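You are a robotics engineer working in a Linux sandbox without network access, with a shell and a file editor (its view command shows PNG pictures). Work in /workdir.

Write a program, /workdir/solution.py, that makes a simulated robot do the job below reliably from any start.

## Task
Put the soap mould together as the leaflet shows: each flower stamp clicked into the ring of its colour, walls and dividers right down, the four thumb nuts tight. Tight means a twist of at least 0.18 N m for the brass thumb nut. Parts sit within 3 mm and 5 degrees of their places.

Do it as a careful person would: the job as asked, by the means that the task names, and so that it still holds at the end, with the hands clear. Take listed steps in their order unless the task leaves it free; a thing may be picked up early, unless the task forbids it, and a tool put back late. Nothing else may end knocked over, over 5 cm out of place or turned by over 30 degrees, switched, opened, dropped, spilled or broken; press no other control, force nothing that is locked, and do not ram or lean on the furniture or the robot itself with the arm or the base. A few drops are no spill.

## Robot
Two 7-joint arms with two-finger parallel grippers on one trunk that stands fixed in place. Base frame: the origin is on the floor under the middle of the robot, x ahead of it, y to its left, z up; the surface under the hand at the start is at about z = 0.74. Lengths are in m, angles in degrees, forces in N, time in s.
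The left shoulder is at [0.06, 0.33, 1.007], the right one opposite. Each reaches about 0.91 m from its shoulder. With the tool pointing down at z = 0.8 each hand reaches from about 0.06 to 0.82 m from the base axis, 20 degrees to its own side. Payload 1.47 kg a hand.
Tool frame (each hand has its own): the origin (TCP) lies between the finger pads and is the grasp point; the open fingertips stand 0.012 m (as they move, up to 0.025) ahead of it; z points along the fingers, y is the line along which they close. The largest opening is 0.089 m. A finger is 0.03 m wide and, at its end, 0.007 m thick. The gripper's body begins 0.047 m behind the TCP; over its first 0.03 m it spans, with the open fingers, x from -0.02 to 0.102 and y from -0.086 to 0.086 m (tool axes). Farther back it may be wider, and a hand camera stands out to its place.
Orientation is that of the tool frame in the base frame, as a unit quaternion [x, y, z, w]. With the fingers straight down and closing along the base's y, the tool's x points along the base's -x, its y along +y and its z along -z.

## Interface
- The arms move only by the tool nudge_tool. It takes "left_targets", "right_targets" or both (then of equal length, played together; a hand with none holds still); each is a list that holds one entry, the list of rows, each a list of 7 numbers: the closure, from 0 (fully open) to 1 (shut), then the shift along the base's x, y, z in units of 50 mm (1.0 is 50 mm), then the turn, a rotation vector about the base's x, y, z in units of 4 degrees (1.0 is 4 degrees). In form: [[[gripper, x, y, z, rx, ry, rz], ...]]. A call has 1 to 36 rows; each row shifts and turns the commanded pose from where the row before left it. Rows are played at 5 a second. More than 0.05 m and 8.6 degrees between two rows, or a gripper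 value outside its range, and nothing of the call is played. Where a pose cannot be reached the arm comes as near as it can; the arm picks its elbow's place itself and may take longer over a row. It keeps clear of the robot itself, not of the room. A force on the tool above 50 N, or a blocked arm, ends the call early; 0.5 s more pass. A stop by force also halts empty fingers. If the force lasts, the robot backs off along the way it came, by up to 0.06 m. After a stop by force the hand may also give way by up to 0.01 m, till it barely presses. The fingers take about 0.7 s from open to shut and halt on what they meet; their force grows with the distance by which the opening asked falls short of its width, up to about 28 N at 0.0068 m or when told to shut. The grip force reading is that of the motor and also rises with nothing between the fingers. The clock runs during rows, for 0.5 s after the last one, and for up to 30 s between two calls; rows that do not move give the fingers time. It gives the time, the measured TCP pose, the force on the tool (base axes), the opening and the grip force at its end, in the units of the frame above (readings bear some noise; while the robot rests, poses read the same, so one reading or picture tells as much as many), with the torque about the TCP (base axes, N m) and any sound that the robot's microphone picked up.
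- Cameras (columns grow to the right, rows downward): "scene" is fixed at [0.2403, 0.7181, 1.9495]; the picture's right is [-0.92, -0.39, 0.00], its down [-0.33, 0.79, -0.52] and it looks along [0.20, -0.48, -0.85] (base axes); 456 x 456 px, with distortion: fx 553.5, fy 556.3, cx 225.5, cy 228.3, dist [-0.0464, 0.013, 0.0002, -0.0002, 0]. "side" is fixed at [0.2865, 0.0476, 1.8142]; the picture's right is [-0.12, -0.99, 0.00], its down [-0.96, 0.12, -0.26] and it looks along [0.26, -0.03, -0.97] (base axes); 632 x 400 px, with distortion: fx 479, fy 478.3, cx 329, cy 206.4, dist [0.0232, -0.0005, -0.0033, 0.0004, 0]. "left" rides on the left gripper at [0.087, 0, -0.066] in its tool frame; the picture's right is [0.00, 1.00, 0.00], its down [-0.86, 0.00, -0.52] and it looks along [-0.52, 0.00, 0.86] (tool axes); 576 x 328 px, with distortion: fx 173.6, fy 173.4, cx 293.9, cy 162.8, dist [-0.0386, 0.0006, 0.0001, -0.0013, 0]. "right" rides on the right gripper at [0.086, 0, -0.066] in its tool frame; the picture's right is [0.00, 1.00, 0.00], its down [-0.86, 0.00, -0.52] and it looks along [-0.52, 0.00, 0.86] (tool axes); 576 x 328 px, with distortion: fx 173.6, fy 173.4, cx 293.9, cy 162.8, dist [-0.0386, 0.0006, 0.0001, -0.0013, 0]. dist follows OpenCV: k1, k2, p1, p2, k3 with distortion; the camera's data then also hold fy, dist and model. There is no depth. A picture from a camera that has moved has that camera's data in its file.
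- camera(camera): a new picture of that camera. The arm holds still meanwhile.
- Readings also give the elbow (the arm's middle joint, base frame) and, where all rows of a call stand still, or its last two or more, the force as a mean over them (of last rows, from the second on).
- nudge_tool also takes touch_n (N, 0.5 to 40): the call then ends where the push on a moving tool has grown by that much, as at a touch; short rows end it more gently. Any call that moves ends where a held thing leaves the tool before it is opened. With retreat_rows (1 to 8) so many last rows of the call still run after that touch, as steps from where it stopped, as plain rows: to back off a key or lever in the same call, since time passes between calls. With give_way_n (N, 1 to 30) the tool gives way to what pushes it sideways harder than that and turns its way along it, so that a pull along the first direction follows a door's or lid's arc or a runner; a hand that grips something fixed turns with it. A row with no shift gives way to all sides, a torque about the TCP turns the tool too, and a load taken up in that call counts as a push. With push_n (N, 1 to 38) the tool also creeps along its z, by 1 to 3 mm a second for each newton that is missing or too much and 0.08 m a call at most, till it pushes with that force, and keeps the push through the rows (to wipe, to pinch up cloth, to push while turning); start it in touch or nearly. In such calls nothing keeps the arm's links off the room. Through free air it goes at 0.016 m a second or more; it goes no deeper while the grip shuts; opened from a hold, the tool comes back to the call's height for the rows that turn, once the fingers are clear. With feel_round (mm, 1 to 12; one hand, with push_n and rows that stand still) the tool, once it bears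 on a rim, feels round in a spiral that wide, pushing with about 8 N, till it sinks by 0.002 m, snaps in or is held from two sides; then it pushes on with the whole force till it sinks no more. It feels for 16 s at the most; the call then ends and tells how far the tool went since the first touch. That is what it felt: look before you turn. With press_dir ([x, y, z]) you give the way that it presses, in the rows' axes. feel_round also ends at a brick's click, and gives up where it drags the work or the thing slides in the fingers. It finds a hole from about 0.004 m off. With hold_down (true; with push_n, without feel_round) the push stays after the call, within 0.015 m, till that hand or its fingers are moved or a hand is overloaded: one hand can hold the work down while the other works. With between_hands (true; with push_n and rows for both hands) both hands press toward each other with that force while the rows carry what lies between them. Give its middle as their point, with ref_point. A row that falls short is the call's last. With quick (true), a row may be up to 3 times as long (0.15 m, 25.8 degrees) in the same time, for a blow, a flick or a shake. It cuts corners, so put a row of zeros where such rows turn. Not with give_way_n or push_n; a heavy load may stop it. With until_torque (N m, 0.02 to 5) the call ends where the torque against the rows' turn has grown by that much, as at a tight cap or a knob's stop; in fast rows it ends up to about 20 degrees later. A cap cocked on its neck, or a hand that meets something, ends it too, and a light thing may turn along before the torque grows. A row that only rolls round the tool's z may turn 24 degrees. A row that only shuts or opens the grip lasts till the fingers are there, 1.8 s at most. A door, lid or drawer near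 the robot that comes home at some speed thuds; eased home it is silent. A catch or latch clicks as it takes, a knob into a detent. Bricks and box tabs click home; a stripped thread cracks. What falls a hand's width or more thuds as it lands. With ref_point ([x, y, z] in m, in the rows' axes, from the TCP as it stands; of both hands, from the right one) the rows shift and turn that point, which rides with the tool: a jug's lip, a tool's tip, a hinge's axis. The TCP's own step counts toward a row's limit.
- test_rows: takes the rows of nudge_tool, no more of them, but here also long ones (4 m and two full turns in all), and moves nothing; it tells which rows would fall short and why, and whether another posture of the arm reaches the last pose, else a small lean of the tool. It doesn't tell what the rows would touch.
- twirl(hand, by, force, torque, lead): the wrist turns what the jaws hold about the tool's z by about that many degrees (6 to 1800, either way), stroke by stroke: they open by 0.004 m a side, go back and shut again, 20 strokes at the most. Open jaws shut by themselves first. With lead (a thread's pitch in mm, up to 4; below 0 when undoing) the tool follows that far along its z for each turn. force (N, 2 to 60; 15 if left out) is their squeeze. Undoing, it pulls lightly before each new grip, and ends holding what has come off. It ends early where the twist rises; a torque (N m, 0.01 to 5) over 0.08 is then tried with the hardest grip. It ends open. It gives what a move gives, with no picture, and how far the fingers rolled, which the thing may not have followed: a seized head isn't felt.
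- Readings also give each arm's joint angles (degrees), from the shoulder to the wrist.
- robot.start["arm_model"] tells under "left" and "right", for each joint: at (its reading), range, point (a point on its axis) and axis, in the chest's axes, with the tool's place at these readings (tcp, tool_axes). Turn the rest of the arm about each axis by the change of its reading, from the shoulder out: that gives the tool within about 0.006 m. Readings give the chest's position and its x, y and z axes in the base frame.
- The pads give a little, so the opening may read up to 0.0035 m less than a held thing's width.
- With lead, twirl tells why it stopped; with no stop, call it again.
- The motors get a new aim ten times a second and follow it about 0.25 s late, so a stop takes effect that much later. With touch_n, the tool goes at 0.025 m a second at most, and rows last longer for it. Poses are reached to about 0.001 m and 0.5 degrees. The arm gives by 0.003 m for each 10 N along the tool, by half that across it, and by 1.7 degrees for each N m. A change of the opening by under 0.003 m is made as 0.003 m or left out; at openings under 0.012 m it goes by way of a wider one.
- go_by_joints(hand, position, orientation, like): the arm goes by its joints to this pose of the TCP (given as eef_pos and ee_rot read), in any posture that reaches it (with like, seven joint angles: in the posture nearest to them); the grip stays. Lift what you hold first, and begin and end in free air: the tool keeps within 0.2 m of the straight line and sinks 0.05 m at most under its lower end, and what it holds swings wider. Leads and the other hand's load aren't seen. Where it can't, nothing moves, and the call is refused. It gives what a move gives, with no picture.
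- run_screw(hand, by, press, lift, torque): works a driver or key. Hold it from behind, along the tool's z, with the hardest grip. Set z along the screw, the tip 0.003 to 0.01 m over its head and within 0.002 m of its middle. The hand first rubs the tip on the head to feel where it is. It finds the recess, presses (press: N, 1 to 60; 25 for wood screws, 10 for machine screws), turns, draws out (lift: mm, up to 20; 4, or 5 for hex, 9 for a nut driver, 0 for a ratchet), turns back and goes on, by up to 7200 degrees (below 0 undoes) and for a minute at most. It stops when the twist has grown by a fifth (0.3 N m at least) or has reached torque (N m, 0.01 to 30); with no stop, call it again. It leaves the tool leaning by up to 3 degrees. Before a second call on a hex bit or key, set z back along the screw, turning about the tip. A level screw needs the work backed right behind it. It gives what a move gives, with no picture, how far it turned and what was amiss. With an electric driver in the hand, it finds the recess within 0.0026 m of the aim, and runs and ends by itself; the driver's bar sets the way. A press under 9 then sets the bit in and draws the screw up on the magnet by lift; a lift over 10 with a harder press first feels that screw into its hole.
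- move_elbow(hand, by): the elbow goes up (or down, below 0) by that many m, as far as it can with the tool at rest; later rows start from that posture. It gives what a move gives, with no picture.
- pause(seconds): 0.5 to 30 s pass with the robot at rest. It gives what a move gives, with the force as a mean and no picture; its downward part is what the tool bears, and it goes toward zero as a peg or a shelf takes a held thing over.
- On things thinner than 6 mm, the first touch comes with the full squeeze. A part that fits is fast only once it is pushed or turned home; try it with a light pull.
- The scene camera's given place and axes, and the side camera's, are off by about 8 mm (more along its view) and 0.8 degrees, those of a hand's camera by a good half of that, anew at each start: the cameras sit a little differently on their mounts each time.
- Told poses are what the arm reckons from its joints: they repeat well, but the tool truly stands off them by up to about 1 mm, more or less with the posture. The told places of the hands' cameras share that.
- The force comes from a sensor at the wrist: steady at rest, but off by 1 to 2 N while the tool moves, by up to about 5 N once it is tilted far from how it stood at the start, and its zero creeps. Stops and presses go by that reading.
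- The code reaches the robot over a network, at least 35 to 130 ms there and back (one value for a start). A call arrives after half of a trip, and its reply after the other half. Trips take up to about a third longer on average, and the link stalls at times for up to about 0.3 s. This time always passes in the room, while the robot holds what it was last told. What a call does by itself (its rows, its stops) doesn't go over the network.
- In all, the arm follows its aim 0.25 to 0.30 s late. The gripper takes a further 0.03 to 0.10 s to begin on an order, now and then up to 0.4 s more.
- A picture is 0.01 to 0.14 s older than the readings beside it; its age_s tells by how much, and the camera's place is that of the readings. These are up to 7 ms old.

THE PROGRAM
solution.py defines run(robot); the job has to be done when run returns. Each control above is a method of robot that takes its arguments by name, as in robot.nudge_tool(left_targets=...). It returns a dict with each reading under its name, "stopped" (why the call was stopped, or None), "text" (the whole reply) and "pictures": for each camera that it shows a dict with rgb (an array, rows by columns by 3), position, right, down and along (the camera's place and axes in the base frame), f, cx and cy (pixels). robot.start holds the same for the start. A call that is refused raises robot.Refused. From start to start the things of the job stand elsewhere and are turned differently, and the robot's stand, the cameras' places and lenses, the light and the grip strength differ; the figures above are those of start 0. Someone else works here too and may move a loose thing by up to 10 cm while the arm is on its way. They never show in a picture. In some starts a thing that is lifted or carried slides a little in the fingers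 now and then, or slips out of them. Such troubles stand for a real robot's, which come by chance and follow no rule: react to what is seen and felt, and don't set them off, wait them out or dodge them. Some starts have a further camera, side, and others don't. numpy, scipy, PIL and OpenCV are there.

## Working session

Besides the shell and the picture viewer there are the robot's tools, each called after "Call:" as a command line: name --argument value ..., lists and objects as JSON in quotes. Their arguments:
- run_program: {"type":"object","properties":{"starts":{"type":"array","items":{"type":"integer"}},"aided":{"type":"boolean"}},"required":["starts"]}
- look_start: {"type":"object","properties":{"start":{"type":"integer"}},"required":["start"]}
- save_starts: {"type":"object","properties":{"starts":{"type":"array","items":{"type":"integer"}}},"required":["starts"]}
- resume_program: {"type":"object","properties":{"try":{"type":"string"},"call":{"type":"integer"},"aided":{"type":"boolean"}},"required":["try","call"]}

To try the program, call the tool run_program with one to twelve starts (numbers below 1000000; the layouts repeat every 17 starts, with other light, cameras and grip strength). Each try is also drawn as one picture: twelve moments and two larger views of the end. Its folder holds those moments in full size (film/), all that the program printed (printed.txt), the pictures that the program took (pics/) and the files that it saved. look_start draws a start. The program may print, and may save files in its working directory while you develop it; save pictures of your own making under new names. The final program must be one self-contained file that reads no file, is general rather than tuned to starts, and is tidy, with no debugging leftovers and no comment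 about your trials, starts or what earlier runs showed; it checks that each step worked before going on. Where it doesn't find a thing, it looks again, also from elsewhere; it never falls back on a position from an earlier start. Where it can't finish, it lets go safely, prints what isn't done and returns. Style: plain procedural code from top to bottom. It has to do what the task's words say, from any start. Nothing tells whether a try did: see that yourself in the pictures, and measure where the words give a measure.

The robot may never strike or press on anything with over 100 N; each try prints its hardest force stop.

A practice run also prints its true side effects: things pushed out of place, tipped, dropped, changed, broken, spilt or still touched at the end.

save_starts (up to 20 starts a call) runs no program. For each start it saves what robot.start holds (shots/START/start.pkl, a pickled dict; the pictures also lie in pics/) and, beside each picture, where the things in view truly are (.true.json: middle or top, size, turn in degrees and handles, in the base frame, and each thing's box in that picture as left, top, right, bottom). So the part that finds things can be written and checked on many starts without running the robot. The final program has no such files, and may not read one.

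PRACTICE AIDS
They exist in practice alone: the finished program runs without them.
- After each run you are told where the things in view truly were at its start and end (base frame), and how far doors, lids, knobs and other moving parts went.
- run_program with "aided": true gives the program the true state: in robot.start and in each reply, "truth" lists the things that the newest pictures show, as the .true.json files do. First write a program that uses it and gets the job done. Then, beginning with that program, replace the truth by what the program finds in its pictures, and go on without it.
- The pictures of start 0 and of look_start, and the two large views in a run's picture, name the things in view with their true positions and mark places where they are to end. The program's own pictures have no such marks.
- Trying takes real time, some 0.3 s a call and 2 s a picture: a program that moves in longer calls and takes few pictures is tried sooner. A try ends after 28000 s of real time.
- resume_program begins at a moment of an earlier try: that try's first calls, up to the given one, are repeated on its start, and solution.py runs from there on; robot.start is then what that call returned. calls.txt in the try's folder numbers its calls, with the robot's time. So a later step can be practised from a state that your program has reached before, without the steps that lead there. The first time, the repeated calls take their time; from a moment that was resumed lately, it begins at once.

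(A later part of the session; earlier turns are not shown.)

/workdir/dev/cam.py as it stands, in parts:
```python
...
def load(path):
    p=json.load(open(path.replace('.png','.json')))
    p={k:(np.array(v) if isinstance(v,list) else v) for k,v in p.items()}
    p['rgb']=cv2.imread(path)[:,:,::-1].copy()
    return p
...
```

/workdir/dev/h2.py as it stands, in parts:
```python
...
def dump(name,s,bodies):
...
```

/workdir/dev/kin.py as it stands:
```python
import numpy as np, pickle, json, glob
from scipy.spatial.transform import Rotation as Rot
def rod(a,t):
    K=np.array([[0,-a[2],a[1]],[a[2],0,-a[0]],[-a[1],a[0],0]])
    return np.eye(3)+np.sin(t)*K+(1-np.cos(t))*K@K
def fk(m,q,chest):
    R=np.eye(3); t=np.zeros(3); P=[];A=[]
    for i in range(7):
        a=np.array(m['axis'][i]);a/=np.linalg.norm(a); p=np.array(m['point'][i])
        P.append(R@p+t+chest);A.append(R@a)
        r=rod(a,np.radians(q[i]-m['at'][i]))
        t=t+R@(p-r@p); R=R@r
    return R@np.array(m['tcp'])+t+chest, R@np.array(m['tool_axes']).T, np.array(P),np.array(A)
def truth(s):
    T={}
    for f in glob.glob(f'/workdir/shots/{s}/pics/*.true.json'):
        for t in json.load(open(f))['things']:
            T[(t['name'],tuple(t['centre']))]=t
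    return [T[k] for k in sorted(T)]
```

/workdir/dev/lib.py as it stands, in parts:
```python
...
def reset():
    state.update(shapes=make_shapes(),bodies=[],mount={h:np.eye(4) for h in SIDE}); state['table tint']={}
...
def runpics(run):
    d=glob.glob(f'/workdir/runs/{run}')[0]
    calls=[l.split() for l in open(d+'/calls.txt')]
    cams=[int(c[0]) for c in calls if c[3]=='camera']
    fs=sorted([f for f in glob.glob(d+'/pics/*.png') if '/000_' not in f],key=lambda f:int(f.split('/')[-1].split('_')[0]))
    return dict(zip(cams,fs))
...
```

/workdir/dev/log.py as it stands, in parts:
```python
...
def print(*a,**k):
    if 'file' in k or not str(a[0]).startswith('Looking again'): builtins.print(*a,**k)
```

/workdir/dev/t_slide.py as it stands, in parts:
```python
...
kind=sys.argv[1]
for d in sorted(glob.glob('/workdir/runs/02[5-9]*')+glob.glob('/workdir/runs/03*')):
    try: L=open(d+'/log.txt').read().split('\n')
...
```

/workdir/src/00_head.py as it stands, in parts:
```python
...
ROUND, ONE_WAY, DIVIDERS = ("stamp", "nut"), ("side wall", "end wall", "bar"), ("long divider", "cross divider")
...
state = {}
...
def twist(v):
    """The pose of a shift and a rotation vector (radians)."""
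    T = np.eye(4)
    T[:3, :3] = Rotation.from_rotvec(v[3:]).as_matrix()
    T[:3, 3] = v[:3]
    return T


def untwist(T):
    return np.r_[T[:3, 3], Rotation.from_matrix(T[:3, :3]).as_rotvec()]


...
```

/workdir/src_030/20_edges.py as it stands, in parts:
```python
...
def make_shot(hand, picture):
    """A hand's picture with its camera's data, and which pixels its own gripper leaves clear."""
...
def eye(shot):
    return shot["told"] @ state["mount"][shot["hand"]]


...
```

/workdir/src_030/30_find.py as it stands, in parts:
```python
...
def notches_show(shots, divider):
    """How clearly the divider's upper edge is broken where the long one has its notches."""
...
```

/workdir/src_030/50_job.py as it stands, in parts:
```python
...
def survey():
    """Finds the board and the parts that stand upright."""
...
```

Call:
run_program --starts '[212,213,214,215,219,1705,1716,3406,51000,68001,85010,170007]'

```text
start 212: the program ran to its end; ended at 1948 s after 882 calls; force stops 0; side effects: none; picture: runs/031_start212/film.png
truly, at the start (base frame, m): soap mould board middle [0.679, 0.062, 0.783], turned -175.0 degrees; long side wall middle [0.48, 0.306, 0.762], turned -83.0 degrees; blue end wall middle [0.721, -0.106, 0.762], turned -8.0 degrees; wooden clamp bar middle [0.767, -0.244, 0.746], turned -89.0 degrees; long side wall middle [0.541, 0.406, 0.762], turned 92.0 degrees; blue end wall middle [0.789, -0.17, 0.762], turned 15.0 degrees; wooden clamp bar middle [0.843, -0.354, 0.746], turned -102.0 degrees; long divider with two notches middle [0.646, 0.273, 0.77], turned -77.0 degrees; cross divider with one notch middle [0.703, 0.286, 0.77], turned -77.0 degrees; cross divider with one notch middle [0.759, 0.298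, 0.77], turned -77.0 degrees; orange flower stamp middle [0.474, -0.16, 0.747], turned -11.0 degrees; orange flower stamp middle [0.566, -0.371, 0.747], turned 130.0 degrees; purple flower stamp middle [0.479, -0.27, 0.747], turned -151.0 degrees; purple flower stamp middle [0.502, -0.052, 0.747], turned -121.0 degrees; green flower stamp middle [0.497, -0.342, 0.747], turned 19.0 degrees; green flower stamp middle [0.551, -0.246, 0.747], turned 119.0 degrees
truly, at the end (base frame, m): soap mould board middle [0.541, 0.033, 0.783], turned -174.0 degrees; long side wall middle [0.551, -0.054, 0.782], turned 6.0 degrees; blue end wall middle [0.455, 0.024, 0.782], turned -84.0 degrees; wooden clamp bar middle [0.643, 0.045, 0.811], turned 6.0 degrees; long side wall middle [0.532, 0.121, 0.782], turned -174.0 degrees; blue end wall middle [0.628, 0.042, 0.782], turned 96.0 degrees; wooden clamp bar middle [0.439, 0.022, 0.811], turned -174.0 degrees; long divider with two notches middle [0.541, 0.033, 0.782], turned 6.0 degrees; cross divider with one notch middle [0.514, 0.031, 0.783], turned -84.0 degrees; cross divider with one notch middle [0.569, 0.037, 0.783], turned -84.0 degrees; orange flower stamp middle [0.591, 0.079, 0.767], turned -5.0 degrees; orange flower stamp middle [0.6, -0.001, 0.767], turned 136.0 degrees; purple flower stamp middle [0.545, -0.006, 0.767], turned -141.0 degrees; purple flower stamp middle [0.537, 0.073, 0.767], turned -71.0 degrees; green flower stamp middle [0.49, -0.012, 0.767], turned 24.0 degrees; green flower stamp middle [0.482, 0.068, 0.767], turned 125.0 degrees
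Looking again: the left arm did not get to its place (stopped in row 6 (left hand): the held thing left the tool; the commanded pose is now the measured one).
The mould is assembled.

start 213: the program ran to its end; ended at 1943 s after 898 calls; force stops 0; side effects: none; picture: runs/031_start213/film.png
truly, at the start (base frame, m): soap mould board middle [0.648, 0.005, 0.783], turned -163.0 degrees; long side wall middle [0.429, 0.329, 0.762], turned -76.0 degrees; blue end wall middle [0.723, -0.21, 0.762], turned 3.0 degrees; wooden clamp bar middle [0.656, -0.328, 0.746], turned -83.0 degrees; long side wall middle [0.527, 0.328, 0.762], turned -75.0 degrees; blue end wall middle [0.637, -0.265, 0.762], turned -4.0 degrees; wooden clamp bar middle [0.603, -0.485, 0.746], turned -155.0 degrees; long divider with two notches middle [0.637, 0.267, 0.77], turned -77.0 degrees; cross divider with one notch middle [0.693, 0.28, 0.77], turned -77.0 degrees; cross divider with one notch middle [0.75, 0.292, 0.77], turned -77.0 degrees; orange flower stamp middle [0.435, -0.089, 0.747], turned 74.0 degrees; orange flower stamp middle [0.486, -0.347, 0.747], turned 17.0 degrees; purple flower stamp middle [0.418, -0.236, 0.747], turned -122.0 degrees; purple flower stamp middle [0.433, -0.172, 0.747], turned 23.0 degrees; green flower stamp middle [0.472, -0.408, 0.747], turned -131.0 degrees; green flower stamp middle [0.55, -0.206, 0.747], turned -70.0 degrees
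truly, at the end (base frame, m): soap mould board middle [0.566, -0.026, 0.783], turned -163.0 degrees; long side wall middle [0.54, 0.057, 0.782], turned -163.0 degrees; blue end wall middle [0.649, -0.001, 0.782], turned 107.0 degrees; wooden clamp bar middle [0.665, 0.004, 0.811], turned 17.0 degrees; long side wall middle [0.592, -0.11, 0.782], turned 17.0 degrees; blue end wall middle [0.483, -0.052, 0.782], turned -73.0 degrees; wooden clamp bar middle [0.468, -0.056, 0.811], turned -163.0 degrees; long divider with two notches middle [0.567, -0.027, 0.782], turned -163.0 degrees; cross divider with one notch middle [0.54, -0.035, 0.783], turned -73.0 degrees; cross divider with one notch middle [0.593, -0.019, 0.783], turned -73.0 degrees; orange flower stamp middle [0.607, 0.028, 0.767], turned 76.0 degrees; orange flower stamp middle [0.63, -0.048, 0.767], turned 20.0 degrees; purple flower stamp middle [0.578, -0.064, 0.767], turned -120.0 degrees; purple flower stamp middle [0.554, 0.012, 0.767], turned 9.0 degrees; green flower stamp middle [0.525, -0.08, 0.767], turned -144.0 degrees; green flower stamp middle [0.502, -0.004, 0.767], turned -23.0 degrees
Looking again: the right arm did not get to its place (stopped in row 15 (right hand): the held thing left the tool; the commanded pose is now the measured one).
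The mould is assembled.

start 214: the program ran to its end; ended at 1760 s after 754 calls; force stops 0; side effects: none; picture: runs/031_start214/film.png
truly, at the start (base frame, m): soap mould board middle [0.636, 0.097, 0.783], turned -114.0 degrees; long side wall middle [0.413, 0.462, 0.762], turned -92.0 degrees; blue end wall middle [0.634, -0.09, 0.762], turned 0.0 degrees; wooden clamp bar middle [0.665, -0.268, 0.746], turned 95.0 degrees; long side wall middle [0.479, 0.416, 0.762], turned -93.0 degrees; blue end wall middle [0.657, -0.169, 0.762], turned 19.0 degrees; wooden clamp bar middle [0.712, -0.4, 0.746], turned 74.0 degrees; long divider with two notches middle [0.54, 0.392, 0.77], turned -83.0 degrees; cross divider with one notch middle [0.597, 0.399, 0.77], turned -83.0 degrees; cross divider with one notch middle [0.655, 0.407, 0.77], turned -83.0 degrees; orange flower stamp middle [0.408, -0.103, 0.747], turned -177.0 degrees; orange flower stamp middle [0.517, -0.268, 0.747], turned -124.0 degrees; purple flower stamp middle [0.417, -0.168, 0.747], turned -93.0 degrees; purple flower stamp middle [0.487, -0.1, 0.747], turned -91.0 degrees; green flower stamp middle [0.374, -0.234, 0.747], turned 14.0 degrees; green flower stamp middle [0.517, -0.173, 0.747], turned 55.0 degrees
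truly, at the end (base frame, m): soap mould board middle [0.538, 0.098, 0.783], turned -113.0 degrees; long side wall middle [0.458, 0.132, 0.782], turned -113.0 degrees; blue end wall middle [0.573, 0.178, 0.782], turned 157.0 degrees; wooden clamp bar middle [0.499, 0.003, 0.811], turned -113.0 degrees; long side wall middle [0.62, 0.064, 0.782], turned 67.0 degrees; blue end wall middle [0.506, 0.018, 0.782], turned -23.0 degrees; wooden clamp bar middle [0.579, 0.193, 0.811], turned 67.0 degrees; long divider with two notches middle [0.539, 0.097, 0.782], turned -113.0 degrees; cross divider with one notch middle [0.529, 0.072, 0.783], turned -23.0 degrees; cross divider with one notch middle [0.55, 0.122, 0.783], turned -23.0 degrees; orange flower stamp middle [0.597, 0.133, 0.767], turned 175.0 degrees; orange flower stamp middle [0.523, 0.164, 0.767], turned -87.0 degrees; purple flower stamp middle [0.502, 0.113, 0.767], turned -100.0 degrees; purple flower stamp middle [0.575, 0.082, 0.767], turned -99.0 degrees; green flower stamp middle [0.48, 0.062, 0.767], turned 7.0 degrees; green flower stamp middle [0.554, 0.032, 0.767], turned 46.0 degrees
The mould is assembled.

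start 215: the program ran to its end; ended at 2075 s after 950 calls; force stops 0; side effects: none; picture: runs/031_start215/film.png
truly, at the start (base frame, m): soap mould board middle [0.555, -0.018, 0.783], turned 90.0 degrees; long side wall middle [0.398, 0.283, 0.762], turned -78.0 degrees; blue end wall middle [0.58, -0.202, 0.762], turned -175.0 degrees; wooden clamp bar middle [0.746, -0.373, 0.746], turned 99.0 degrees; long side wall middle [0.514, 0.288, 0.762], turned -100.0 degrees; blue end wall middle [0.666, -0.279, 0.762], turned 0.0 degrees; wooden clamp bar middle [0.6, -0.519, 0.746], turned -116.0 degrees; long divider with two notches middle [0.604, 0.238, 0.77], turned -78.0 degrees; cross divider with one notch middle [0.66, 0.25, 0.77], turned -78.0 degrees; cross divider with one notch middle [0.717, 0.262, 0.77], turned -78.0 degrees; orange flower stamp middle [0.325, -0.237, 0.747], turned 71.0 degrees; orange flower stamp middle [0.38, -0.39, 0.747], turned -98.0 degrees; purple flower stamp middle [0.367, -0.332, 0.747], turned -82.0 degrees; purple flower stamp middle [0.414, -0.208, 0.747], turned 163.0 degrees; green flower stamp middle [0.32, -0.393, 0.747], turned 120.0 degrees; green flower stamp middle [0.472, -0.278, 0.747], turned -105.0 degrees
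truly, at the end (base frame, m): soap mould board middle [0.554, -0.018, 0.783], turned 90.0 degrees; long side wall middle [0.467, -0.019, 0.782], turned -90.0 degrees; blue end wall middle [0.556, 0.069, 0.782], turned -180.0 degrees; wooden clamp bar middle [0.555, 0.085, 0.811], turned 90.0 degrees; long side wall middle [0.643, -0.018, 0.782], turned 90.0 degrees; blue end wall middle [0.554, -0.105, 0.782], turned -180.0 degrees; wooden clamp bar middle [0.555, -0.121, 0.811], turned -90.0 degrees; long divider with two notches middle [0.555, -0.019, 0.782], turned -91.0 degrees; cross divider with one notch middle [0.554, -0.046, 0.783], turned 0.0 degrees; cross divider with one notch middle [0.556, 0.009, 0.783], turned 0.0 degrees; orange flower stamp middle [0.595, -0.073, 0.767], turned 73.0 degrees; orange flower stamp middle [0.515, -0.073, 0.767], turned -51.0 degrees; purple flower stamp middle [0.514, -0.018, 0.767], turned -81.0 degrees; purple flower stamp middle [0.594, -0.018, 0.767], turned 163.0 degrees; green flower stamp middle [0.514, 0.037, 0.767], turned 120.0 degrees; green flower stamp middle [0.594, 0.037, 0.767], turned -105.0 degrees
Looking again: the stamp is not where it was.
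Looking again: the right arm did not get to its place (stopped in row 5 (right hand): the held thing left the tool; the commanded pose is now the measured one).
Looking again: the long divider has slipped in the fingers.
Looking again: the right arm did not get to its place (stopped in row 9 (right hand): the held thing left the tool; the commanded pose is now the measured one).
The mould is assembled.

start 219: the program ran to its end; ended at 1741 s after 775 calls; force stops 0; side effects: none; picture: runs/031_start219/film.png
truly, at the start (base frame, m): soap mould board middle [0.6, 0.02, 0.783], turned 78.0 degrees; long side wall middle [0.378, 0.29, 0.762], turned 100.0 degrees; blue end wall middle [0.63, -0.173, 0.762], turned 4.0 degrees; wooden clamp bar middle [0.691, -0.312, 0.746], turned -87.0 degrees; long side wall middle [0.461, 0.316, 0.762], turned -80.0 degrees; blue end wall middle [0.667, -0.227, 0.762], turned 14.0 degrees; wooden clamp bar middle [0.688, -0.466, 0.746], turned -93.0 degrees; long divider with two notches middle [0.523, 0.354, 0.77], turned -74.0 degrees; cross divider with one notch middle [0.579, 0.37, 0.77], turned -74.0 degrees; cross divider with one notch middle [0.635, 0.385, 0.77], turned -74.0 degrees; orange flower stamp middle [0.406, -0.119, 0.747], turned 135.0 degrees; orange flower stamp middle [0.545, -0.31, 0.747], turned -92.0 degrees; purple flower stamp middle [0.41, -0.206, 0.747], turned 53.0 degrees; purple flower stamp middle [0.474, -0.186, 0.747], turned -75.0 degrees; green flower stamp middle [0.45, -0.312, 0.747], turned -79.0 degrees; green flower stamp middle [0.537, -0.234, 0.747], turned 116.0 degrees
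truly, at the end (base frame, m): soap mould board middle [0.571, 0.011, 0.783], turned 78.0 degrees; long side wall middle [0.657, -0.007, 0.782], turned 78.0 degrees; blue end wall middle [0.553, -0.074, 0.782], turned -12.0 degrees; wooden clamp bar middle [0.592, 0.112, 0.811], turned 78.0 degrees; long side wall middle [0.485, 0.029, 0.782], turned -102.0 degrees; blue end wall middle [0.589, 0.096, 0.782], turned 168.0 degrees; wooden clamp bar middle [0.55, -0.09, 0.811], turned -102.0 degrees; long divider with two notches middle [0.571, 0.011, 0.782], turned -102.0 degrees; cross divider with one notch middle [0.566, -0.016, 0.783], turned 168.0 degrees; cross divider with one notch middle [0.577, 0.038, 0.783], turned -12.0 degrees; orange flower stamp middle [0.52, -0.035, 0.767], turned 137.0 degrees; orange flower stamp middle [0.599, -0.051, 0.767], turned -44.0 degrees; purple flower stamp middle [0.532, 0.019, 0.767], turned 58.0 degrees; purple flower stamp middle [0.61, 0.003, 0.767], turned -71.0 degrees; green flower stamp middle [0.543, 0.073, 0.767], turned -76.0 degrees; green flower stamp middle [0.621, 0.056, 0.767], turned 73.0 degrees
Looking again: the cross divider has slid too far in the fingers.
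The mould is assembled.

start 1705: the program ran to its end; ended at 2064 s after 918 calls; force stops 0; side effects: none; picture: runs/031_start1705/film.png
truly, at the start (base frame, m): soap mould board middle [0.695, 0.2, 0.783], turned -91.0 degrees; long side wall middle [0.429, 0.435, 0.762], turned -81.0 degrees; blue end wall middle [0.72, 0.009, 0.762], turned -7.0 degrees; wooden clamp bar middle [0.855, -0.117, 0.746], turned -89.0 degrees; long side wall middle [0.482, 0.526, 0.762], turned -88.0 degrees; blue end wall middle [0.705, -0.042, 0.762], turned 6.0 degrees; wooden clamp bar middle [0.668, -0.321, 0.746], turned -84.0 degrees; long divider with two notches middle [0.605, 0.437, 0.77], turned -63.0 degrees; cross divider with one notch middle [0.656, 0.463, 0.77], turned -63.0 degrees; cross divider with one notch middle [0.708, 0.489, 0.77], turned -63.0 degrees; orange flower stamp middle [0.469, 0.014, 0.747], turned -73.0 degrees; orange flower stamp middle [0.667, -0.127, 0.747], turned -114.0 degrees; purple flower stamp middle [0.493, -0.059, 0.747], turned -112.0 degrees; purple flower stamp middle [0.521, 0.07, 0.747], turned -157.0 degrees; green flower stamp middle [0.475, -0.216, 0.747], turned -30.0 degrees; green flower stamp middle [0.593, -0.016, 0.747], turned -83.0 degrees
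truly, at the end (base frame, m): soap mould board middle [0.523, 0.11, 0.783], turned -91.0 degrees; long side wall middle [0.435, 0.111, 0.782], turned -91.0 degrees; blue end wall middle [0.523, 0.197, 0.782], turned 180.0 degrees; wooden clamp bar middle [0.525, 0.213, 0.811], turned 89.0 degrees; long side wall middle [0.61, 0.109, 0.782], turned 89.0 degrees; blue end wall middle [0.522, 0.023, 0.782], turned -1.0 degrees; wooden clamp bar middle [0.521, 0.007, 0.811], turned -91.0 degrees; long divider with two notches middle [0.522, 0.11, 0.782], turned -90.0 degrees; cross divider with one notch middle [0.523, 0.082, 0.783], turned 0.0 degrees; cross divider with one notch middle [0.523, 0.138, 0.783], turned -1.0 degrees; orange flower stamp middle [0.564, 0.164, 0.767], turned -58.0 degrees; orange flower stamp middle [0.484, 0.166, 0.767], turned -114.0 degrees; purple flower stamp middle [0.563, 0.109, 0.767], turned -112.0 degrees; purple flower stamp middle [0.483, 0.111, 0.767], turned -155.0 degrees; green flower stamp middle [0.482, 0.056, 0.767], turned -30.0 degrees; green flower stamp middle [0.562, 0.054, 0.767], turned -83.0 degrees
The mould is assembled.

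start 1716: the program ran to its end; ended at 2240 s after 999 calls; force stops 0; side effects: none; picture: runs/031_start1716/film.png
truly, at the start (base frame, m): soap mould board middle [0.735, 0.109, 0.783], turned 174.0 degrees; long side wall middle [0.465, 0.439, 0.762], turned -64.0 degrees; blue end wall middle [0.718, -0.076, 0.762], turned 17.0 degrees; wooden clamp bar middle [0.87, -0.231, 0.746], turned 102.0 degrees; long side wall middle [0.553, 0.403, 0.762], turned 94.0 degrees; blue end wall middle [0.786, -0.148, 0.762], turned 9.0 degrees; wooden clamp bar middle [0.796, -0.373, 0.746], turned -113.0 degrees; long divider with two notches middle [0.636, 0.461, 0.77], turned -106.0 degrees; cross divider with one notch middle [0.692, 0.446, 0.77], turned -106.0 degrees; cross divider with one notch middle [0.747, 0.43, 0.77], turned -106.0 degrees; orange flower stamp middle [0.49, -0.078, 0.747], turned -84.0 degrees; orange flower stamp middle [0.666, -0.271, 0.747], turned -126.0 degrees; purple flower stamp middle [0.595, -0.25, 0.747], turned -86.0 degrees; purple flower stamp middle [0.525, -0.017, 0.747], turned -5.0 degrees; green flower stamp middle [0.522, -0.236, 0.747], turned -149.0 degrees; green flower stamp middle [0.64, -0.179, 0.747], turned 129.0 degrees
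truly, at the end (base frame, m): soap mould board middle [0.558, 0.063, 0.783], turned 175.0 degrees; long side wall middle [0.551, -0.024, 0.782], turned -5.0 degrees; blue end wall middle [0.645, 0.056, 0.782], turned 85.0 degrees; wooden clamp bar middle [0.661, 0.055, 0.811], turned -5.0 degrees; long side wall middle [0.565, 0.151, 0.782], turned 175.0 degrees; blue end wall middle [0.472, 0.07, 0.782], turned -95.0 degrees; wooden clamp bar middle [0.455, 0.071, 0.811], turned 176.0 degrees; long divider with two notches middle [0.558, 0.063, 0.782], turned 175.0 degrees; cross divider with one notch middle [0.531, 0.065, 0.782], turned -95.0 degrees; cross divider with one notch middle [0.586, 0.061, 0.782], turned -95.0 degrees; orange flower stamp middle [0.616, 0.099, 0.767], turned -13.0 degrees; orange flower stamp middle [0.609, 0.019, 0.767], turned -131.0 degrees; purple flower stamp middle [0.555, 0.023, 0.767], turned -91.0 degrees; purple flower stamp middle [0.561, 0.103, 0.767], turned -10.0 degrees; green flower stamp middle [0.5, 0.028, 0.767], turned -154.0 degrees; green flower stamp middle [0.506, 0.107, 0.767], turned 124.0 degrees
Looking again: the left arm did not get to its place (stopped in row 11 (left hand): the held thing left the tool; the commanded pose is now the measured one).
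Looking again: the nut is not where it was.
The mould is assembled.

start 3406: the program ran to its end; ended at 1899 s after 880 calls; force stops 0; side effects: none; picture: runs/031_start3406/film.png
truly, at the start (base frame, m): soap mould board middle [0.704, 0.015, 0.783], turned -88.0 degrees; long side wall middle [0.45, 0.308, 0.762], turned -71.0 degrees; blue end wall middle [0.723, -0.168, 0.762], turned 9.0 degrees; wooden clamp bar middle [0.784, -0.283, 0.746], turned 99.0 degrees; long side wall middle [0.53, 0.317, 0.762], turned -84.0 degrees; blue end wall middle [0.699, -0.216, 0.762], turned 3.0 degrees; wooden clamp bar middle [0.81, -0.38, 0.746], turned -95.0 degrees; long divider with two notches middle [0.631, 0.281, 0.77], turned -100.0 degrees; cross divider with one notch middle [0.688, 0.27, 0.77], turned -100.0 degrees; cross divider with one notch middle [0.745, 0.26, 0.77], turned -100.0 degrees; orange flower stamp middle [0.498, -0.057, 0.747], turned -120.0 degrees; orange flower stamp middle [0.599, -0.363, 0.747], turned 31.0 degrees; purple flower stamp middle [0.499, -0.208, 0.747], turned -73.0 degrees; purple flower stamp middle [0.561, -0.185, 0.747], turned -49.0 degrees; green flower stamp middle [0.522, -0.377, 0.747], turned -94.0 degrees; green flower stamp middle [0.557, -0.285, 0.747], turned -75.0 degrees
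truly, at the end (base frame, m): soap mould board middle [0.595, 0.026, 0.783], turned -88.0 degrees; long side wall middle [0.508, 0.024, 0.782], turned -88.0 degrees; blue end wall middle [0.598, -0.06, 0.782], turned 2.0 degrees; wooden clamp bar middle [0.599, -0.076, 0.811], turned -88.0 degrees; long side wall middle [0.683, 0.029, 0.782], turned 92.0 degrees; blue end wall middle [0.592, 0.114, 0.782], turned -178.0 degrees; wooden clamp bar middle [0.592, 0.129, 0.811], turned 92.0 degrees; long divider with two notches middle [0.595, 0.027, 0.782], turned -88.0 degrees; cross divider with one notch middle [0.594, 0.054, 0.783], turned -178.0 degrees; cross divider with one notch middle [0.596, -0.001, 0.783], turned 2.0 degrees; orange flower stamp middle [0.633, 0.083, 0.767], turned 152.0 degrees; orange flower stamp middle [0.553, 0.08, 0.767], turned 34.0 degrees; purple flower stamp middle [0.555, 0.025, 0.767], turned -85.0 degrees; purple flower stamp middle [0.635, 0.028, 0.767], turned -47.0 degrees; green flower stamp middle [0.557, -0.03, 0.767], turned -92.0 degrees; green flower stamp middle [0.637, -0.027, 0.767], turned -74.0 degrees
Looking again: the cross divider is not where it was.
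The mould is assembled.

start 51000: the program ran to its end; ended at 1817 s after 811 calls; force stops 0; side effects: none; picture: runs/031_start51000/film.png
truly, at the start (base frame, m): soap mould board middle [0.649, 0.034, 0.783], turned -1.0 degrees; long side wall middle [0.445, 0.236, 0.762], turned -87.0 degrees; blue end wall middle [0.702, -0.185, 0.762], turned 5.0 degrees; wooden clamp bar middle [0.755, -0.262, 0.746], turned -82.0 degrees; long side wall middle [0.553, 0.318, 0.762], turned -78.0 degrees; blue end wall middle [0.73, -0.14, 0.762], turned 9.0 degrees; wooden clamp bar middle [0.705, -0.359, 0.746], turned -83.0 degrees; long divider with two notches middle [0.662, 0.31, 0.77], turned -81.0 degrees; cross divider with one notch middle [0.72, 0.319, 0.77], turned -81.0 degrees; cross divider with one notch middle [0.777, 0.328, 0.77], turned -81.0 degrees; orange flower stamp middle [0.461, -0.087, 0.747], turned 115.0 degrees; orange flower stamp middle [0.615, -0.238, 0.747], turned -93.0 degrees; purple flower stamp middle [0.458, -0.215, 0.747], turned -57.0 degrees; purple flower stamp middle [0.604, -0.141, 0.747], turned -11.0 degrees; green flower stamp middle [0.451, -0.303, 0.747], turned -80.0 degrees; green flower stamp middle [0.537, -0.216, 0.747], turned -100.0 degrees
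truly, at the end (base frame, m): soap mould board middle [0.564, 0.005, 0.783], turned 0.0 degrees; long side wall middle [0.565, -0.082, 0.782], turned 0.0 degrees; blue end wall middle [0.477, 0.005, 0.782], turned -90.0 degrees; wooden clamp bar middle [0.668, 0.006, 0.811], turned 0.0 degrees; long side wall middle [0.565, 0.093, 0.782], turned -180.0 degrees; blue end wall middle [0.652, 0.005, 0.782], turned 90.0 degrees; wooden clamp bar middle [0.462, 0.005, 0.811], turned -180.0 degrees; long divider with two notches middle [0.565, 0.005, 0.782], turned 0.0 degrees; cross divider with one notch middle [0.537, 0.005, 0.783], turned -90.0 degrees; cross divider with one notch middle [0.592, 0.005, 0.783], turned -90.0 degrees; orange flower stamp middle [0.509, -0.035, 0.767], turned 129.0 degrees; orange flower stamp middle [0.509, 0.045, 0.767], turned -17.0 degrees; purple flower stamp middle [0.564, 0.045, 0.767], turned 30.0 degrees; purple flower stamp middle [0.564, -0.035, 0.767], turned 3.0 degrees; green flower stamp middle [0.619, -0.034, 0.767], turned -79.0 degrees; green flower stamp middle [0.619, 0.046, 0.767], turned -100.0 degrees
Looking again: the stamp is not where it was.
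The mould is assembled.

start 68001: the program ran to its end; ended at 1770 s after 747 calls; force stops 0; side effects: none; picture: runs/031_start68001/film.png
truly, at the start (base frame, m): soap mould board middle [0.588, 0.071, 0.783], turned -83.0 degrees; long side wall middle [0.349, 0.343, 0.762], turned -99.0 degrees; blue end wall middle [0.586, -0.117, 0.762], turned 16.0 degrees; wooden clamp bar middle [0.638, -0.323, 0.746], turned -81.0 degrees; long side wall middle [0.435, 0.364, 0.762], turned -73.0 degrees; blue end wall middle [0.588, -0.228, 0.762], turned 26.0 degrees; wooden clamp bar middle [0.716, -0.429, 0.746], turned 95.0 degrees; long divider with two notches middle [0.571, 0.346, 0.77], turned -107.0 degrees; cross divider with one notch middle [0.626, 0.329, 0.77], turned -107.0 degrees; cross divider with one notch middle [0.682, 0.312, 0.77], turned -107.0 degrees; orange flower stamp middle [0.377, -0.105, 0.747], turned -85.0 degrees; orange flower stamp middle [0.463, -0.266, 0.747], turned -76.0 degrees; purple flower stamp middle [0.375, -0.194, 0.747], turned -100.0 degrees; purple flower stamp middle [0.459, -0.112, 0.747], turned -39.0 degrees; green flower stamp middle [0.377, -0.351, 0.747], turned 103.0 degrees; green flower stamp middle [0.444, -0.178, 0.747], turned -117.0 degrees
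truly, at the end (base frame, m): soap mould board middle [0.588, 0.073, 0.783], turned -83.0 degrees; long side wall middle [0.501, 0.062, 0.782], turned -83.0 degrees; blue end wall middle [0.577, 0.159, 0.782], turned -173.0 degrees; wooden clamp bar middle [0.602, -0.029, 0.811], turned -83.0 degrees; long side wall middle [0.675, 0.084, 0.782], turned 97.0 degrees; blue end wall middle [0.599, -0.013, 0.782], turned 7.0 degrees; wooden clamp bar middle [0.575, 0.175, 0.811], turned 97.0 degrees; long divider with two notches middle [0.588, 0.073, 0.782], turned -83.0 degrees; cross divider with one notch middle [0.585, 0.101, 0.783], turned 7.0 degrees; cross divider with one notch middle [0.591, 0.046, 0.783], turned 7.0 degrees; orange flower stamp middle [0.621, 0.133, 0.767], turned -79.0 degrees; orange flower stamp middle [0.541, 0.123, 0.767], turned -114.0 degrees; purple flower stamp middle [0.548, 0.068, 0.767], turned -93.0 degrees; purple flower stamp middle [0.628, 0.078, 0.767], turned -47.0 degrees; green flower stamp middle [0.555, 0.013, 0.767], turned 65.0 degrees; green flower stamp middle [0.635, 0.024, 0.767], turned -108.0 degrees
Looking again: the right arm did not get to its place (stopped in row 12 (right hand): the force on the tool changed by as much as was asked; the commanded pose now lies on the row's line, as far along as the tool got).
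The mould is assembled.

start 85010: the program ran to its end; ended at 2677 s after 1471 calls; force stops 0; side effects: none; picture: runs/031_start85010/film.png
truly, at the start (base frame, m): soap mould board middle [0.636, 0.097, 0.783], turned -114.0 degrees; long side wall middle [0.413, 0.462, 0.762], turned -92.0 degrees; blue end wall middle [0.634, -0.09, 0.762], turned 0.0 degrees; wooden clamp bar middle [0.665, -0.268, 0.746], turned 95.0 degrees; long side wall middle [0.479, 0.416, 0.762], turned -93.0 degrees; blue end wall middle [0.657, -0.169, 0.762], turned 19.0 degrees; wooden clamp bar middle [0.712, -0.4, 0.746], turned 74.0 degrees; long divider with two notches middle [0.54, 0.392, 0.77], turned -83.0 degrees; cross divider with one notch middle [0.597, 0.399, 0.77], turned -83.0 degrees; cross divider with one notch middle [0.655, 0.407, 0.77], turned -83.0 degrees; orange flower stamp middle [0.408, -0.103, 0.747], turned -177.0 degrees; orange flower stamp middle [0.517, -0.268, 0.747], turned -124.0 degrees; purple flower stamp middle [0.417, -0.168, 0.747], turned -93.0 degrees; purple flower stamp middle [0.487, -0.1, 0.747], turned -91.0 degrees; green flower stamp middle [0.374, -0.234, 0.747], turned 14.0 degrees; green flower stamp middle [0.517, -0.173, 0.747], turned 55.0 degrees
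truly, at the end (base frame, m): soap mould board middle [0.489, 0.089, 0.783], turned -111.0 degrees; long side wall middle [0.406, 0.12, 0.782], turned -111.0 degrees; blue end wall middle [0.52, 0.17, 0.782], turned 159.0 degrees; wooden clamp bar middle [0.665, -0.268, 0.746], turned 95.0 degrees; long side wall middle [0.571, 0.058, 0.782], turned 69.0 degrees; blue end wall middle [0.458, 0.008, 0.782], turned -20.0 degrees; wooden clamp bar middle [0.712, -0.4, 0.746], turned 74.0 degrees; long divider with two notches middle [0.533, 0.392, 0.77], turned -83.0 degrees; cross divider with one notch middle [0.662, -0.064, 0.741], turned -111.0 degrees; cross divider with one notch middle [0.488, 0.091, 0.783], turned -112.0 degrees; orange flower stamp middle [0.546, 0.126, 0.767], turned 176.0 degrees; orange flower stamp middle [0.471, 0.155, 0.767], turned -84.0 degrees; purple flower stamp middle [0.451, 0.104, 0.767], turned -99.0 degrees; purple flower stamp middle [0.526, 0.075, 0.767], turned -98.0 degrees; green flower stamp middle [0.431, 0.052, 0.767], turned 9.0 degrees; green flower stamp middle [0.506, 0.024, 0.767], turned 11.0 degrees
Looking again: the stamp is not where it was.
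Looking again: the left arm did not get to its place (stopped in row 6 (left hand): the held thing left the tool; the commanded pose is now the measured one).
Looking again: the cross divider has slid too far in the fingers.
Looking again: the cross divider has slid too far in the fingers.
Looking again: the cross divider has slid too far in the fingers.
Looking again: the cross divider has slid too far in the fingers.
Looking again: a cross divider cannot be taken.
Looking again: a cross divider cannot be taken.
Looking again: a cross divider cannot be taken.
Looking again: the cross divider has slid too far in the fingers.
Not finished: the cross divider has slid too far in the fingers. Still to be fitted: 2 x cross divider, 2 x bar, 4 x nut.

start 170007: the program ran to its end; ended at 2205 s after 975 calls; force stops 0; side effects: none; picture: runs/031_start170007/film.png
truly, at the start (base frame, m): soap mould board middle [0.709, 0.049, 0.783], turned -94.0 degrees; long side wall middle [0.495, 0.4, 0.762], turned -98.0 degrees; blue end wall middle [0.73, -0.133, 0.762], turned 7.0 degrees; wooden clamp bar middle [0.699, -0.272, 0.746], turned -78.0 degrees; long side wall middle [0.556, 0.31, 0.762], turned -87.0 degrees; blue end wall middle [0.807, -0.2, 0.762], turned 6.0 degrees; wooden clamp bar middle [0.715, -0.424, 0.746], turned -74.0 degrees; long divider with two notches middle [0.661, 0.297, 0.77], turned -83.0 degrees; cross divider with one notch middle [0.719, 0.304, 0.77], turned -83.0 degrees; cross divider with one notch middle [0.776, 0.31, 0.77], turned -83.0 degrees; orange flower stamp middle [0.515, -0.033, 0.747], turned -120.0 degrees; orange flower stamp middle [0.525, -0.345, 0.747], turned 53.0 degrees; purple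 flower stamp middle [0.516, -0.099, 0.747], turned -83.0 degrees; purple flower stamp middle [0.597, -0.131, 0.747], turned -132.0 degrees; green flower stamp middle [0.484, -0.215, 0.747], turned -113.0 degrees; green flower stamp middle [0.557, -0.201, 0.747], turned -77.0 degrees
truly, at the end (base frame, m): soap mould board middle [0.561, 0.041, 0.783], turned -94.0 degrees; long side wall middle [0.473, 0.046, 0.782], turned -94.0 degrees; blue end wall middle [0.555, -0.046, 0.782], turned -4.0 degrees; wooden clamp bar middle [0.567, 0.144, 0.811], turned 86.0 degrees; long side wall middle [0.648, 0.036, 0.782], turned 86.0 degrees; blue end wall middle [0.567, 0.128, 0.782], turned 176.0 degrees; wooden clamp bar middle [0.554, -0.062, 0.811], turned -94.0 degrees; long divider with two notches middle [0.561, 0.041, 0.782], turned -94.0 degrees; cross divider with one notch middle [0.559, 0.013, 0.783], turned 176.0 degrees; cross divider with one notch middle [0.563, 0.068, 0.783], turned -3.0 degrees; orange flower stamp middle [0.604, 0.093, 0.767], turned -118.0 degrees; orange flower stamp middle [0.524, 0.098, 0.767], turned 49.0 degrees; purple flower stamp middle [0.6, 0.038, 0.767], turned -87.0 degrees; purple flower stamp middle [0.521, 0.043, 0.767], turned -136.0 degrees; green flower stamp middle [0.517, -0.011, 0.767], turned -116.0 degrees; green flower stamp middle [0.597, -0.017, 0.767], turned -36.0 degrees
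Looking again: the stamp is not where it was.
Looking again: the cross divider has slid too far in the fingers.
Looking again: the cross divider is not where it was.
The mould is assembled.
```

```bash
cd /workdir; diff <(cat src/*.py) solution.py && echo same; ls runs/031_start85010; ls runs/031_start85010/film; grep -c camera runs/031_start85010/calls.txt; cat dev/t_survey.py; cat dev/cam.py
```

```text
same
calls.txt
film
film.png
pics
printed.txt
solution.py
00_0s.png
01_55s.png
02_149s.png
03_240s.png
04_383s.png
05_584s.png
06_896s.png
07_1109s.png
08_1368s.png
09_1684s.png
10_2225s.png
11_2677s.png
286
import pickle
WRIST_SPARE=-6
def run(robot):
    state.update(robot=robot,reading=robot.start)
    state['aim']={h:tool(h) for h in SIDE}; state['closure']={h:0. for h in SIDE}
    out=[]
    for h,s in SIDE.items():
        set_posture(h,tool_pose(.42,.38*s,1.02,35*s))
    for h,s in SIDE.items():
        for i,(x,y,z,yaw) in enumerate(((.42,.38,1.02,35),(.58,.30,1.02,90),(.66,.36,1.0,180),(.60,.10,1.0,200),(.56,.15,1.02,280))):
            if i: move(h,tool_pose(x,y*s,z,yaw*s))
            out.append((h,robot.camera(camera=h)['pictures'][h]))
        move(h,tool_pose(.40,.42*s,1.05,270*s))
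    pickle.dump((out,robot.start.get('truth')),open('survey.pkl','wb'))
import json, cv2, numpy as np
def load(path):
    p=json.load(open(path.replace('.png','.json')))
    p={k:(np.array(v) if isinstance(v,list) else v) for k,v in p.items()}
    p['rgb']=cv2.imread(path)[:,:,::-1].copy()
    return p
def K(p): return np.array([[p['f'],0,p['cx']],[0,p['fy'],p['cy']],[0,0,1.]])
def Rm(p): return np.array([p['right'],p['down'],p['along']])
def ray(p,uv):
    uv=np.asarray(uv,float).reshape(-1,1,2)
    n=cv2.undistortPointsIter(uv,K(p),np.array(p['dist'],float),None,None,(3,50,1e-9)).reshape(-1,2)
    return np.c_[n,np.ones(len(n))]@Rm(p)
def hit(p,uv,z):
    d=ray(p,uv); return p['position']+d*((z-p['position'][2])/d[:,2])[:,None]
def proj(p,X):
    c=(np.asarray(X,float).reshape(-1,3)-p['position'])@Rm(p).T
    x,y=c[:,0]/c[:,2],c[:,1]/c[:,2]; k1,k2,p1,p2,k3=p['dist']; r=x*x+y*y
    g=1+k1*r+k2*r*r+k3*r**3
    return np.c_[p['f']*(x*g+2*p1*x*y+p2*(r+2*x*x))+p['cx'],p['fy']*(y*g+p1*(r+2*y*y)+2*p2*x*y)+p['cy']]
```

View /workdir/runs/031_start85010/film.png

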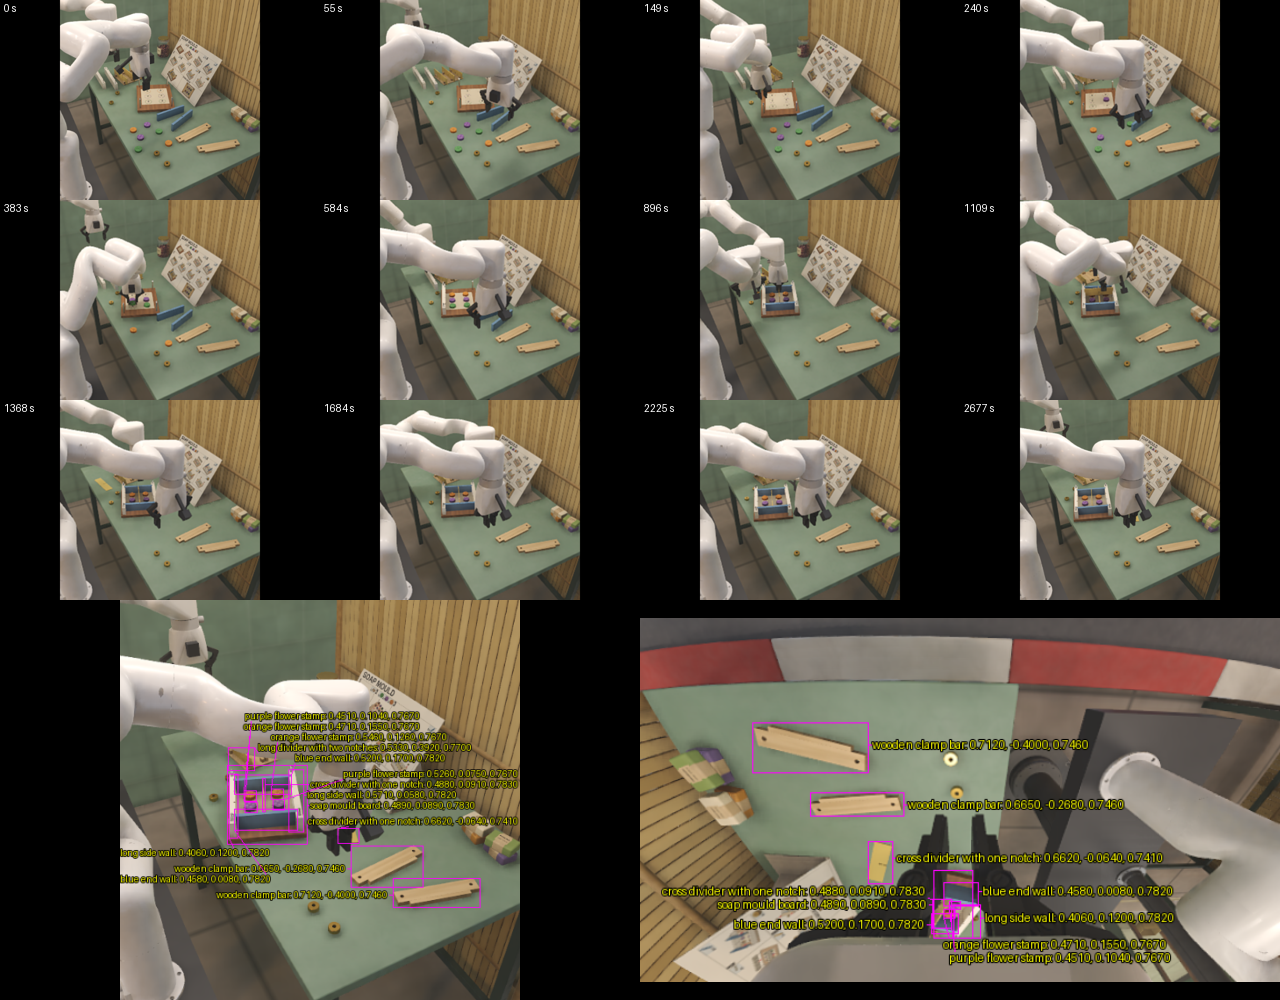

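```bash
cd /workdir/dev; cat >> lib.py <<'E'
def told_of(p):
    T=np.eye(4); T[:3,:3]=Rotation.from_matrix(np.array([p[k] for k in('right','down','along')]).T).as_matrix(); T[:3,3]=p['position']; return T
@cache
def cam_in_tool():
    C={}
    for f in glob.glob('/workdir/runs/029_start197/[lrt][or][aou]*.pkl'):
        for h,p,o,T in pickle.load(open(f,'rb'))['pics']: C.setdefault(h,[]).append(untwist(inv(T)@told_of(p)))
    return {h:twist(np.median(v,0)) for h,v in C.items()}
def fileshot(f,opening=.0887):
    h='left' if 'left' in f.split('/')[-1] else 'right'; p=load(f); T=told_of(p)@inv(cam_in_tool()[h])
    state.setdefault('reading',{}).update({h+'_opening':opening,h+'_eef_pos':T[:3,3],h+'_ee_rot':Rotation.from_matrix(T[:3,:3]).as_quat()})
    s=make_shot(h,p); s['tool']=T; s['file']=f; return s
def replay_survey(run):
    state.clear(); reset(); state.update(lost=[],tried=[],setbacks=0,random=np.random.default_rng(0),part=None); fs=list(runpics(run).values()); got=[]
    def lf(h,views):
        state['busy']=h; r=[fileshot(fs.pop(0)) for _ in views]; got.extend(r); return r
    survey.__globals__['look_from']=lf; survey(); return got
E
cat > t_resurvey.py <<'E'
from lib import *
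import os
rs=sorted(d.split('/')[-1] for d in glob.glob('/workdir/runs/02[789]*')+glob.glob('/workdir/runs/03*'))[::-1]
for run in rs[int(sys.argv[1])::2]:
    f='/tmp/sv_%s.pkl'%run
    if os.path.exists(f): continue
    sh=replay_survey(run); pickle.dump({k:v for k,v in state.items() if k not in('shapes',)},open(f,'wb'))
    D=sorted([b for b in state['bodies'] if b['kind'] in DIVIDERS],key=lambda b:b['pose'][0,3])
    print(run,*['%s %.0f'%(b['kind'][0],notches_show(sh,b)) for b in D],[b['kind'] for b in state['lost']],flush=True)
E
export OMP_NUM_THREADS=1; timeout 570 python3 t_resurvey.py 0 > o1.txt 2>&1 & timeout 570 python3 t_resurvey.py 1 > o2.txt 2>&1; wait; sort o1.txt o2.txt
```

```text
027_start136 l 52 c 4 c 8 []
027_start137 l 47 c 7 c 4 []
027_start140 l 56 c 8 c 5 []
027_start141 l 37 c 5 c 4 []
027_start142 l 40 c 8 c 5 []
027_start143 l 57 c 6 c 9 []
027_start144 l 43 c 6 c 5 []
027_start145 l 71 c 6 c 5 []
027_start148 l 56 c 9 c 12 []
027_start149 l 54 c 5 c 4 []
027_start150 l 54 c 3 c 3 []
027_start151 l 83 c 6 c 6 []
028_start170 l 52 c 7 c 5 []
028_start171 l 53 c 7 c 6 []
028_start172 l 58 c 7 c 8 []
028_start173 l 48 c 8 c 6 []
028_start174 l 46 c 11 c 7 []
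028_start175 l 49 c 11 c 5 []
028_start176 l 62 c 10 c 3 []
028_start177 l 47 c 5 c 6 []
028_start178 l 56 c 5 c 9 []
028_start179 l 67 c 6 c 5 []
028_start180 l 44 c 6 c 5 []
028_start181 l 44 c 6 c 3 []
029_start182 l 46 c 6 c 7 []
029_start183 l 51 c 5 c 4 []
029_start184 l 75 c 4 c 3 []
029_start185 l 50 c 7 c 5 []
029_start186 l 56 c 7 c 8 []
029_start187 l 57 c 5 c 9 []
029_start190 l 58 c 5 c 7 []
029_start192 l 35 c 6 c 5 []
029_start193 l 53 c 8 c 5 []
029_start194 l 47 c 4 c 7 []
029_start196 l 51 c 4 c 5 []
029_start197 l 10 c 6 c 5 []
030_start204 l 59 c 6 c 5 []
030_start205 l 56 c 4 c 6 []
030_start206 l 52 c 4 c 7 []
030_start207 l 52 c 7 c 7 []
030_start208 l 47 c 6 c 4 []
030_start209 l 33 c 6 c 7 []
030_start210 l 55 c 10 c 4 []
030_start211 l 78 c 7 c 7 []
030_start216 l 32 c 8 c 7 []
030_start217 l 46 c 4 c 4 []
030_start218 l 47 c 4 c 4 []
030_start220 l 42 c 7 c 5 []
031_start170007 l 55 c 4 c 8 []
031_start1705 l 39 c 9 c 5 []
031_start1716 l 29 c 5 c 5 []
031_start212 l 58 c 7 c 5 []
031_start213 l 55 c 6 c 4 []
031_start214 l 41 c 5 c 6 []
031_start215 l 44 c 6 c 7 []
031_start219 l 35 c 4 c 5 []
031_start3406 l 62 c 7 c 4 []
031_start51000 l 49 c 4 c 7 []
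031_start68001 l 59 c 7 c 5 []
031_start85010 l 10 c 5 c 7 []
```

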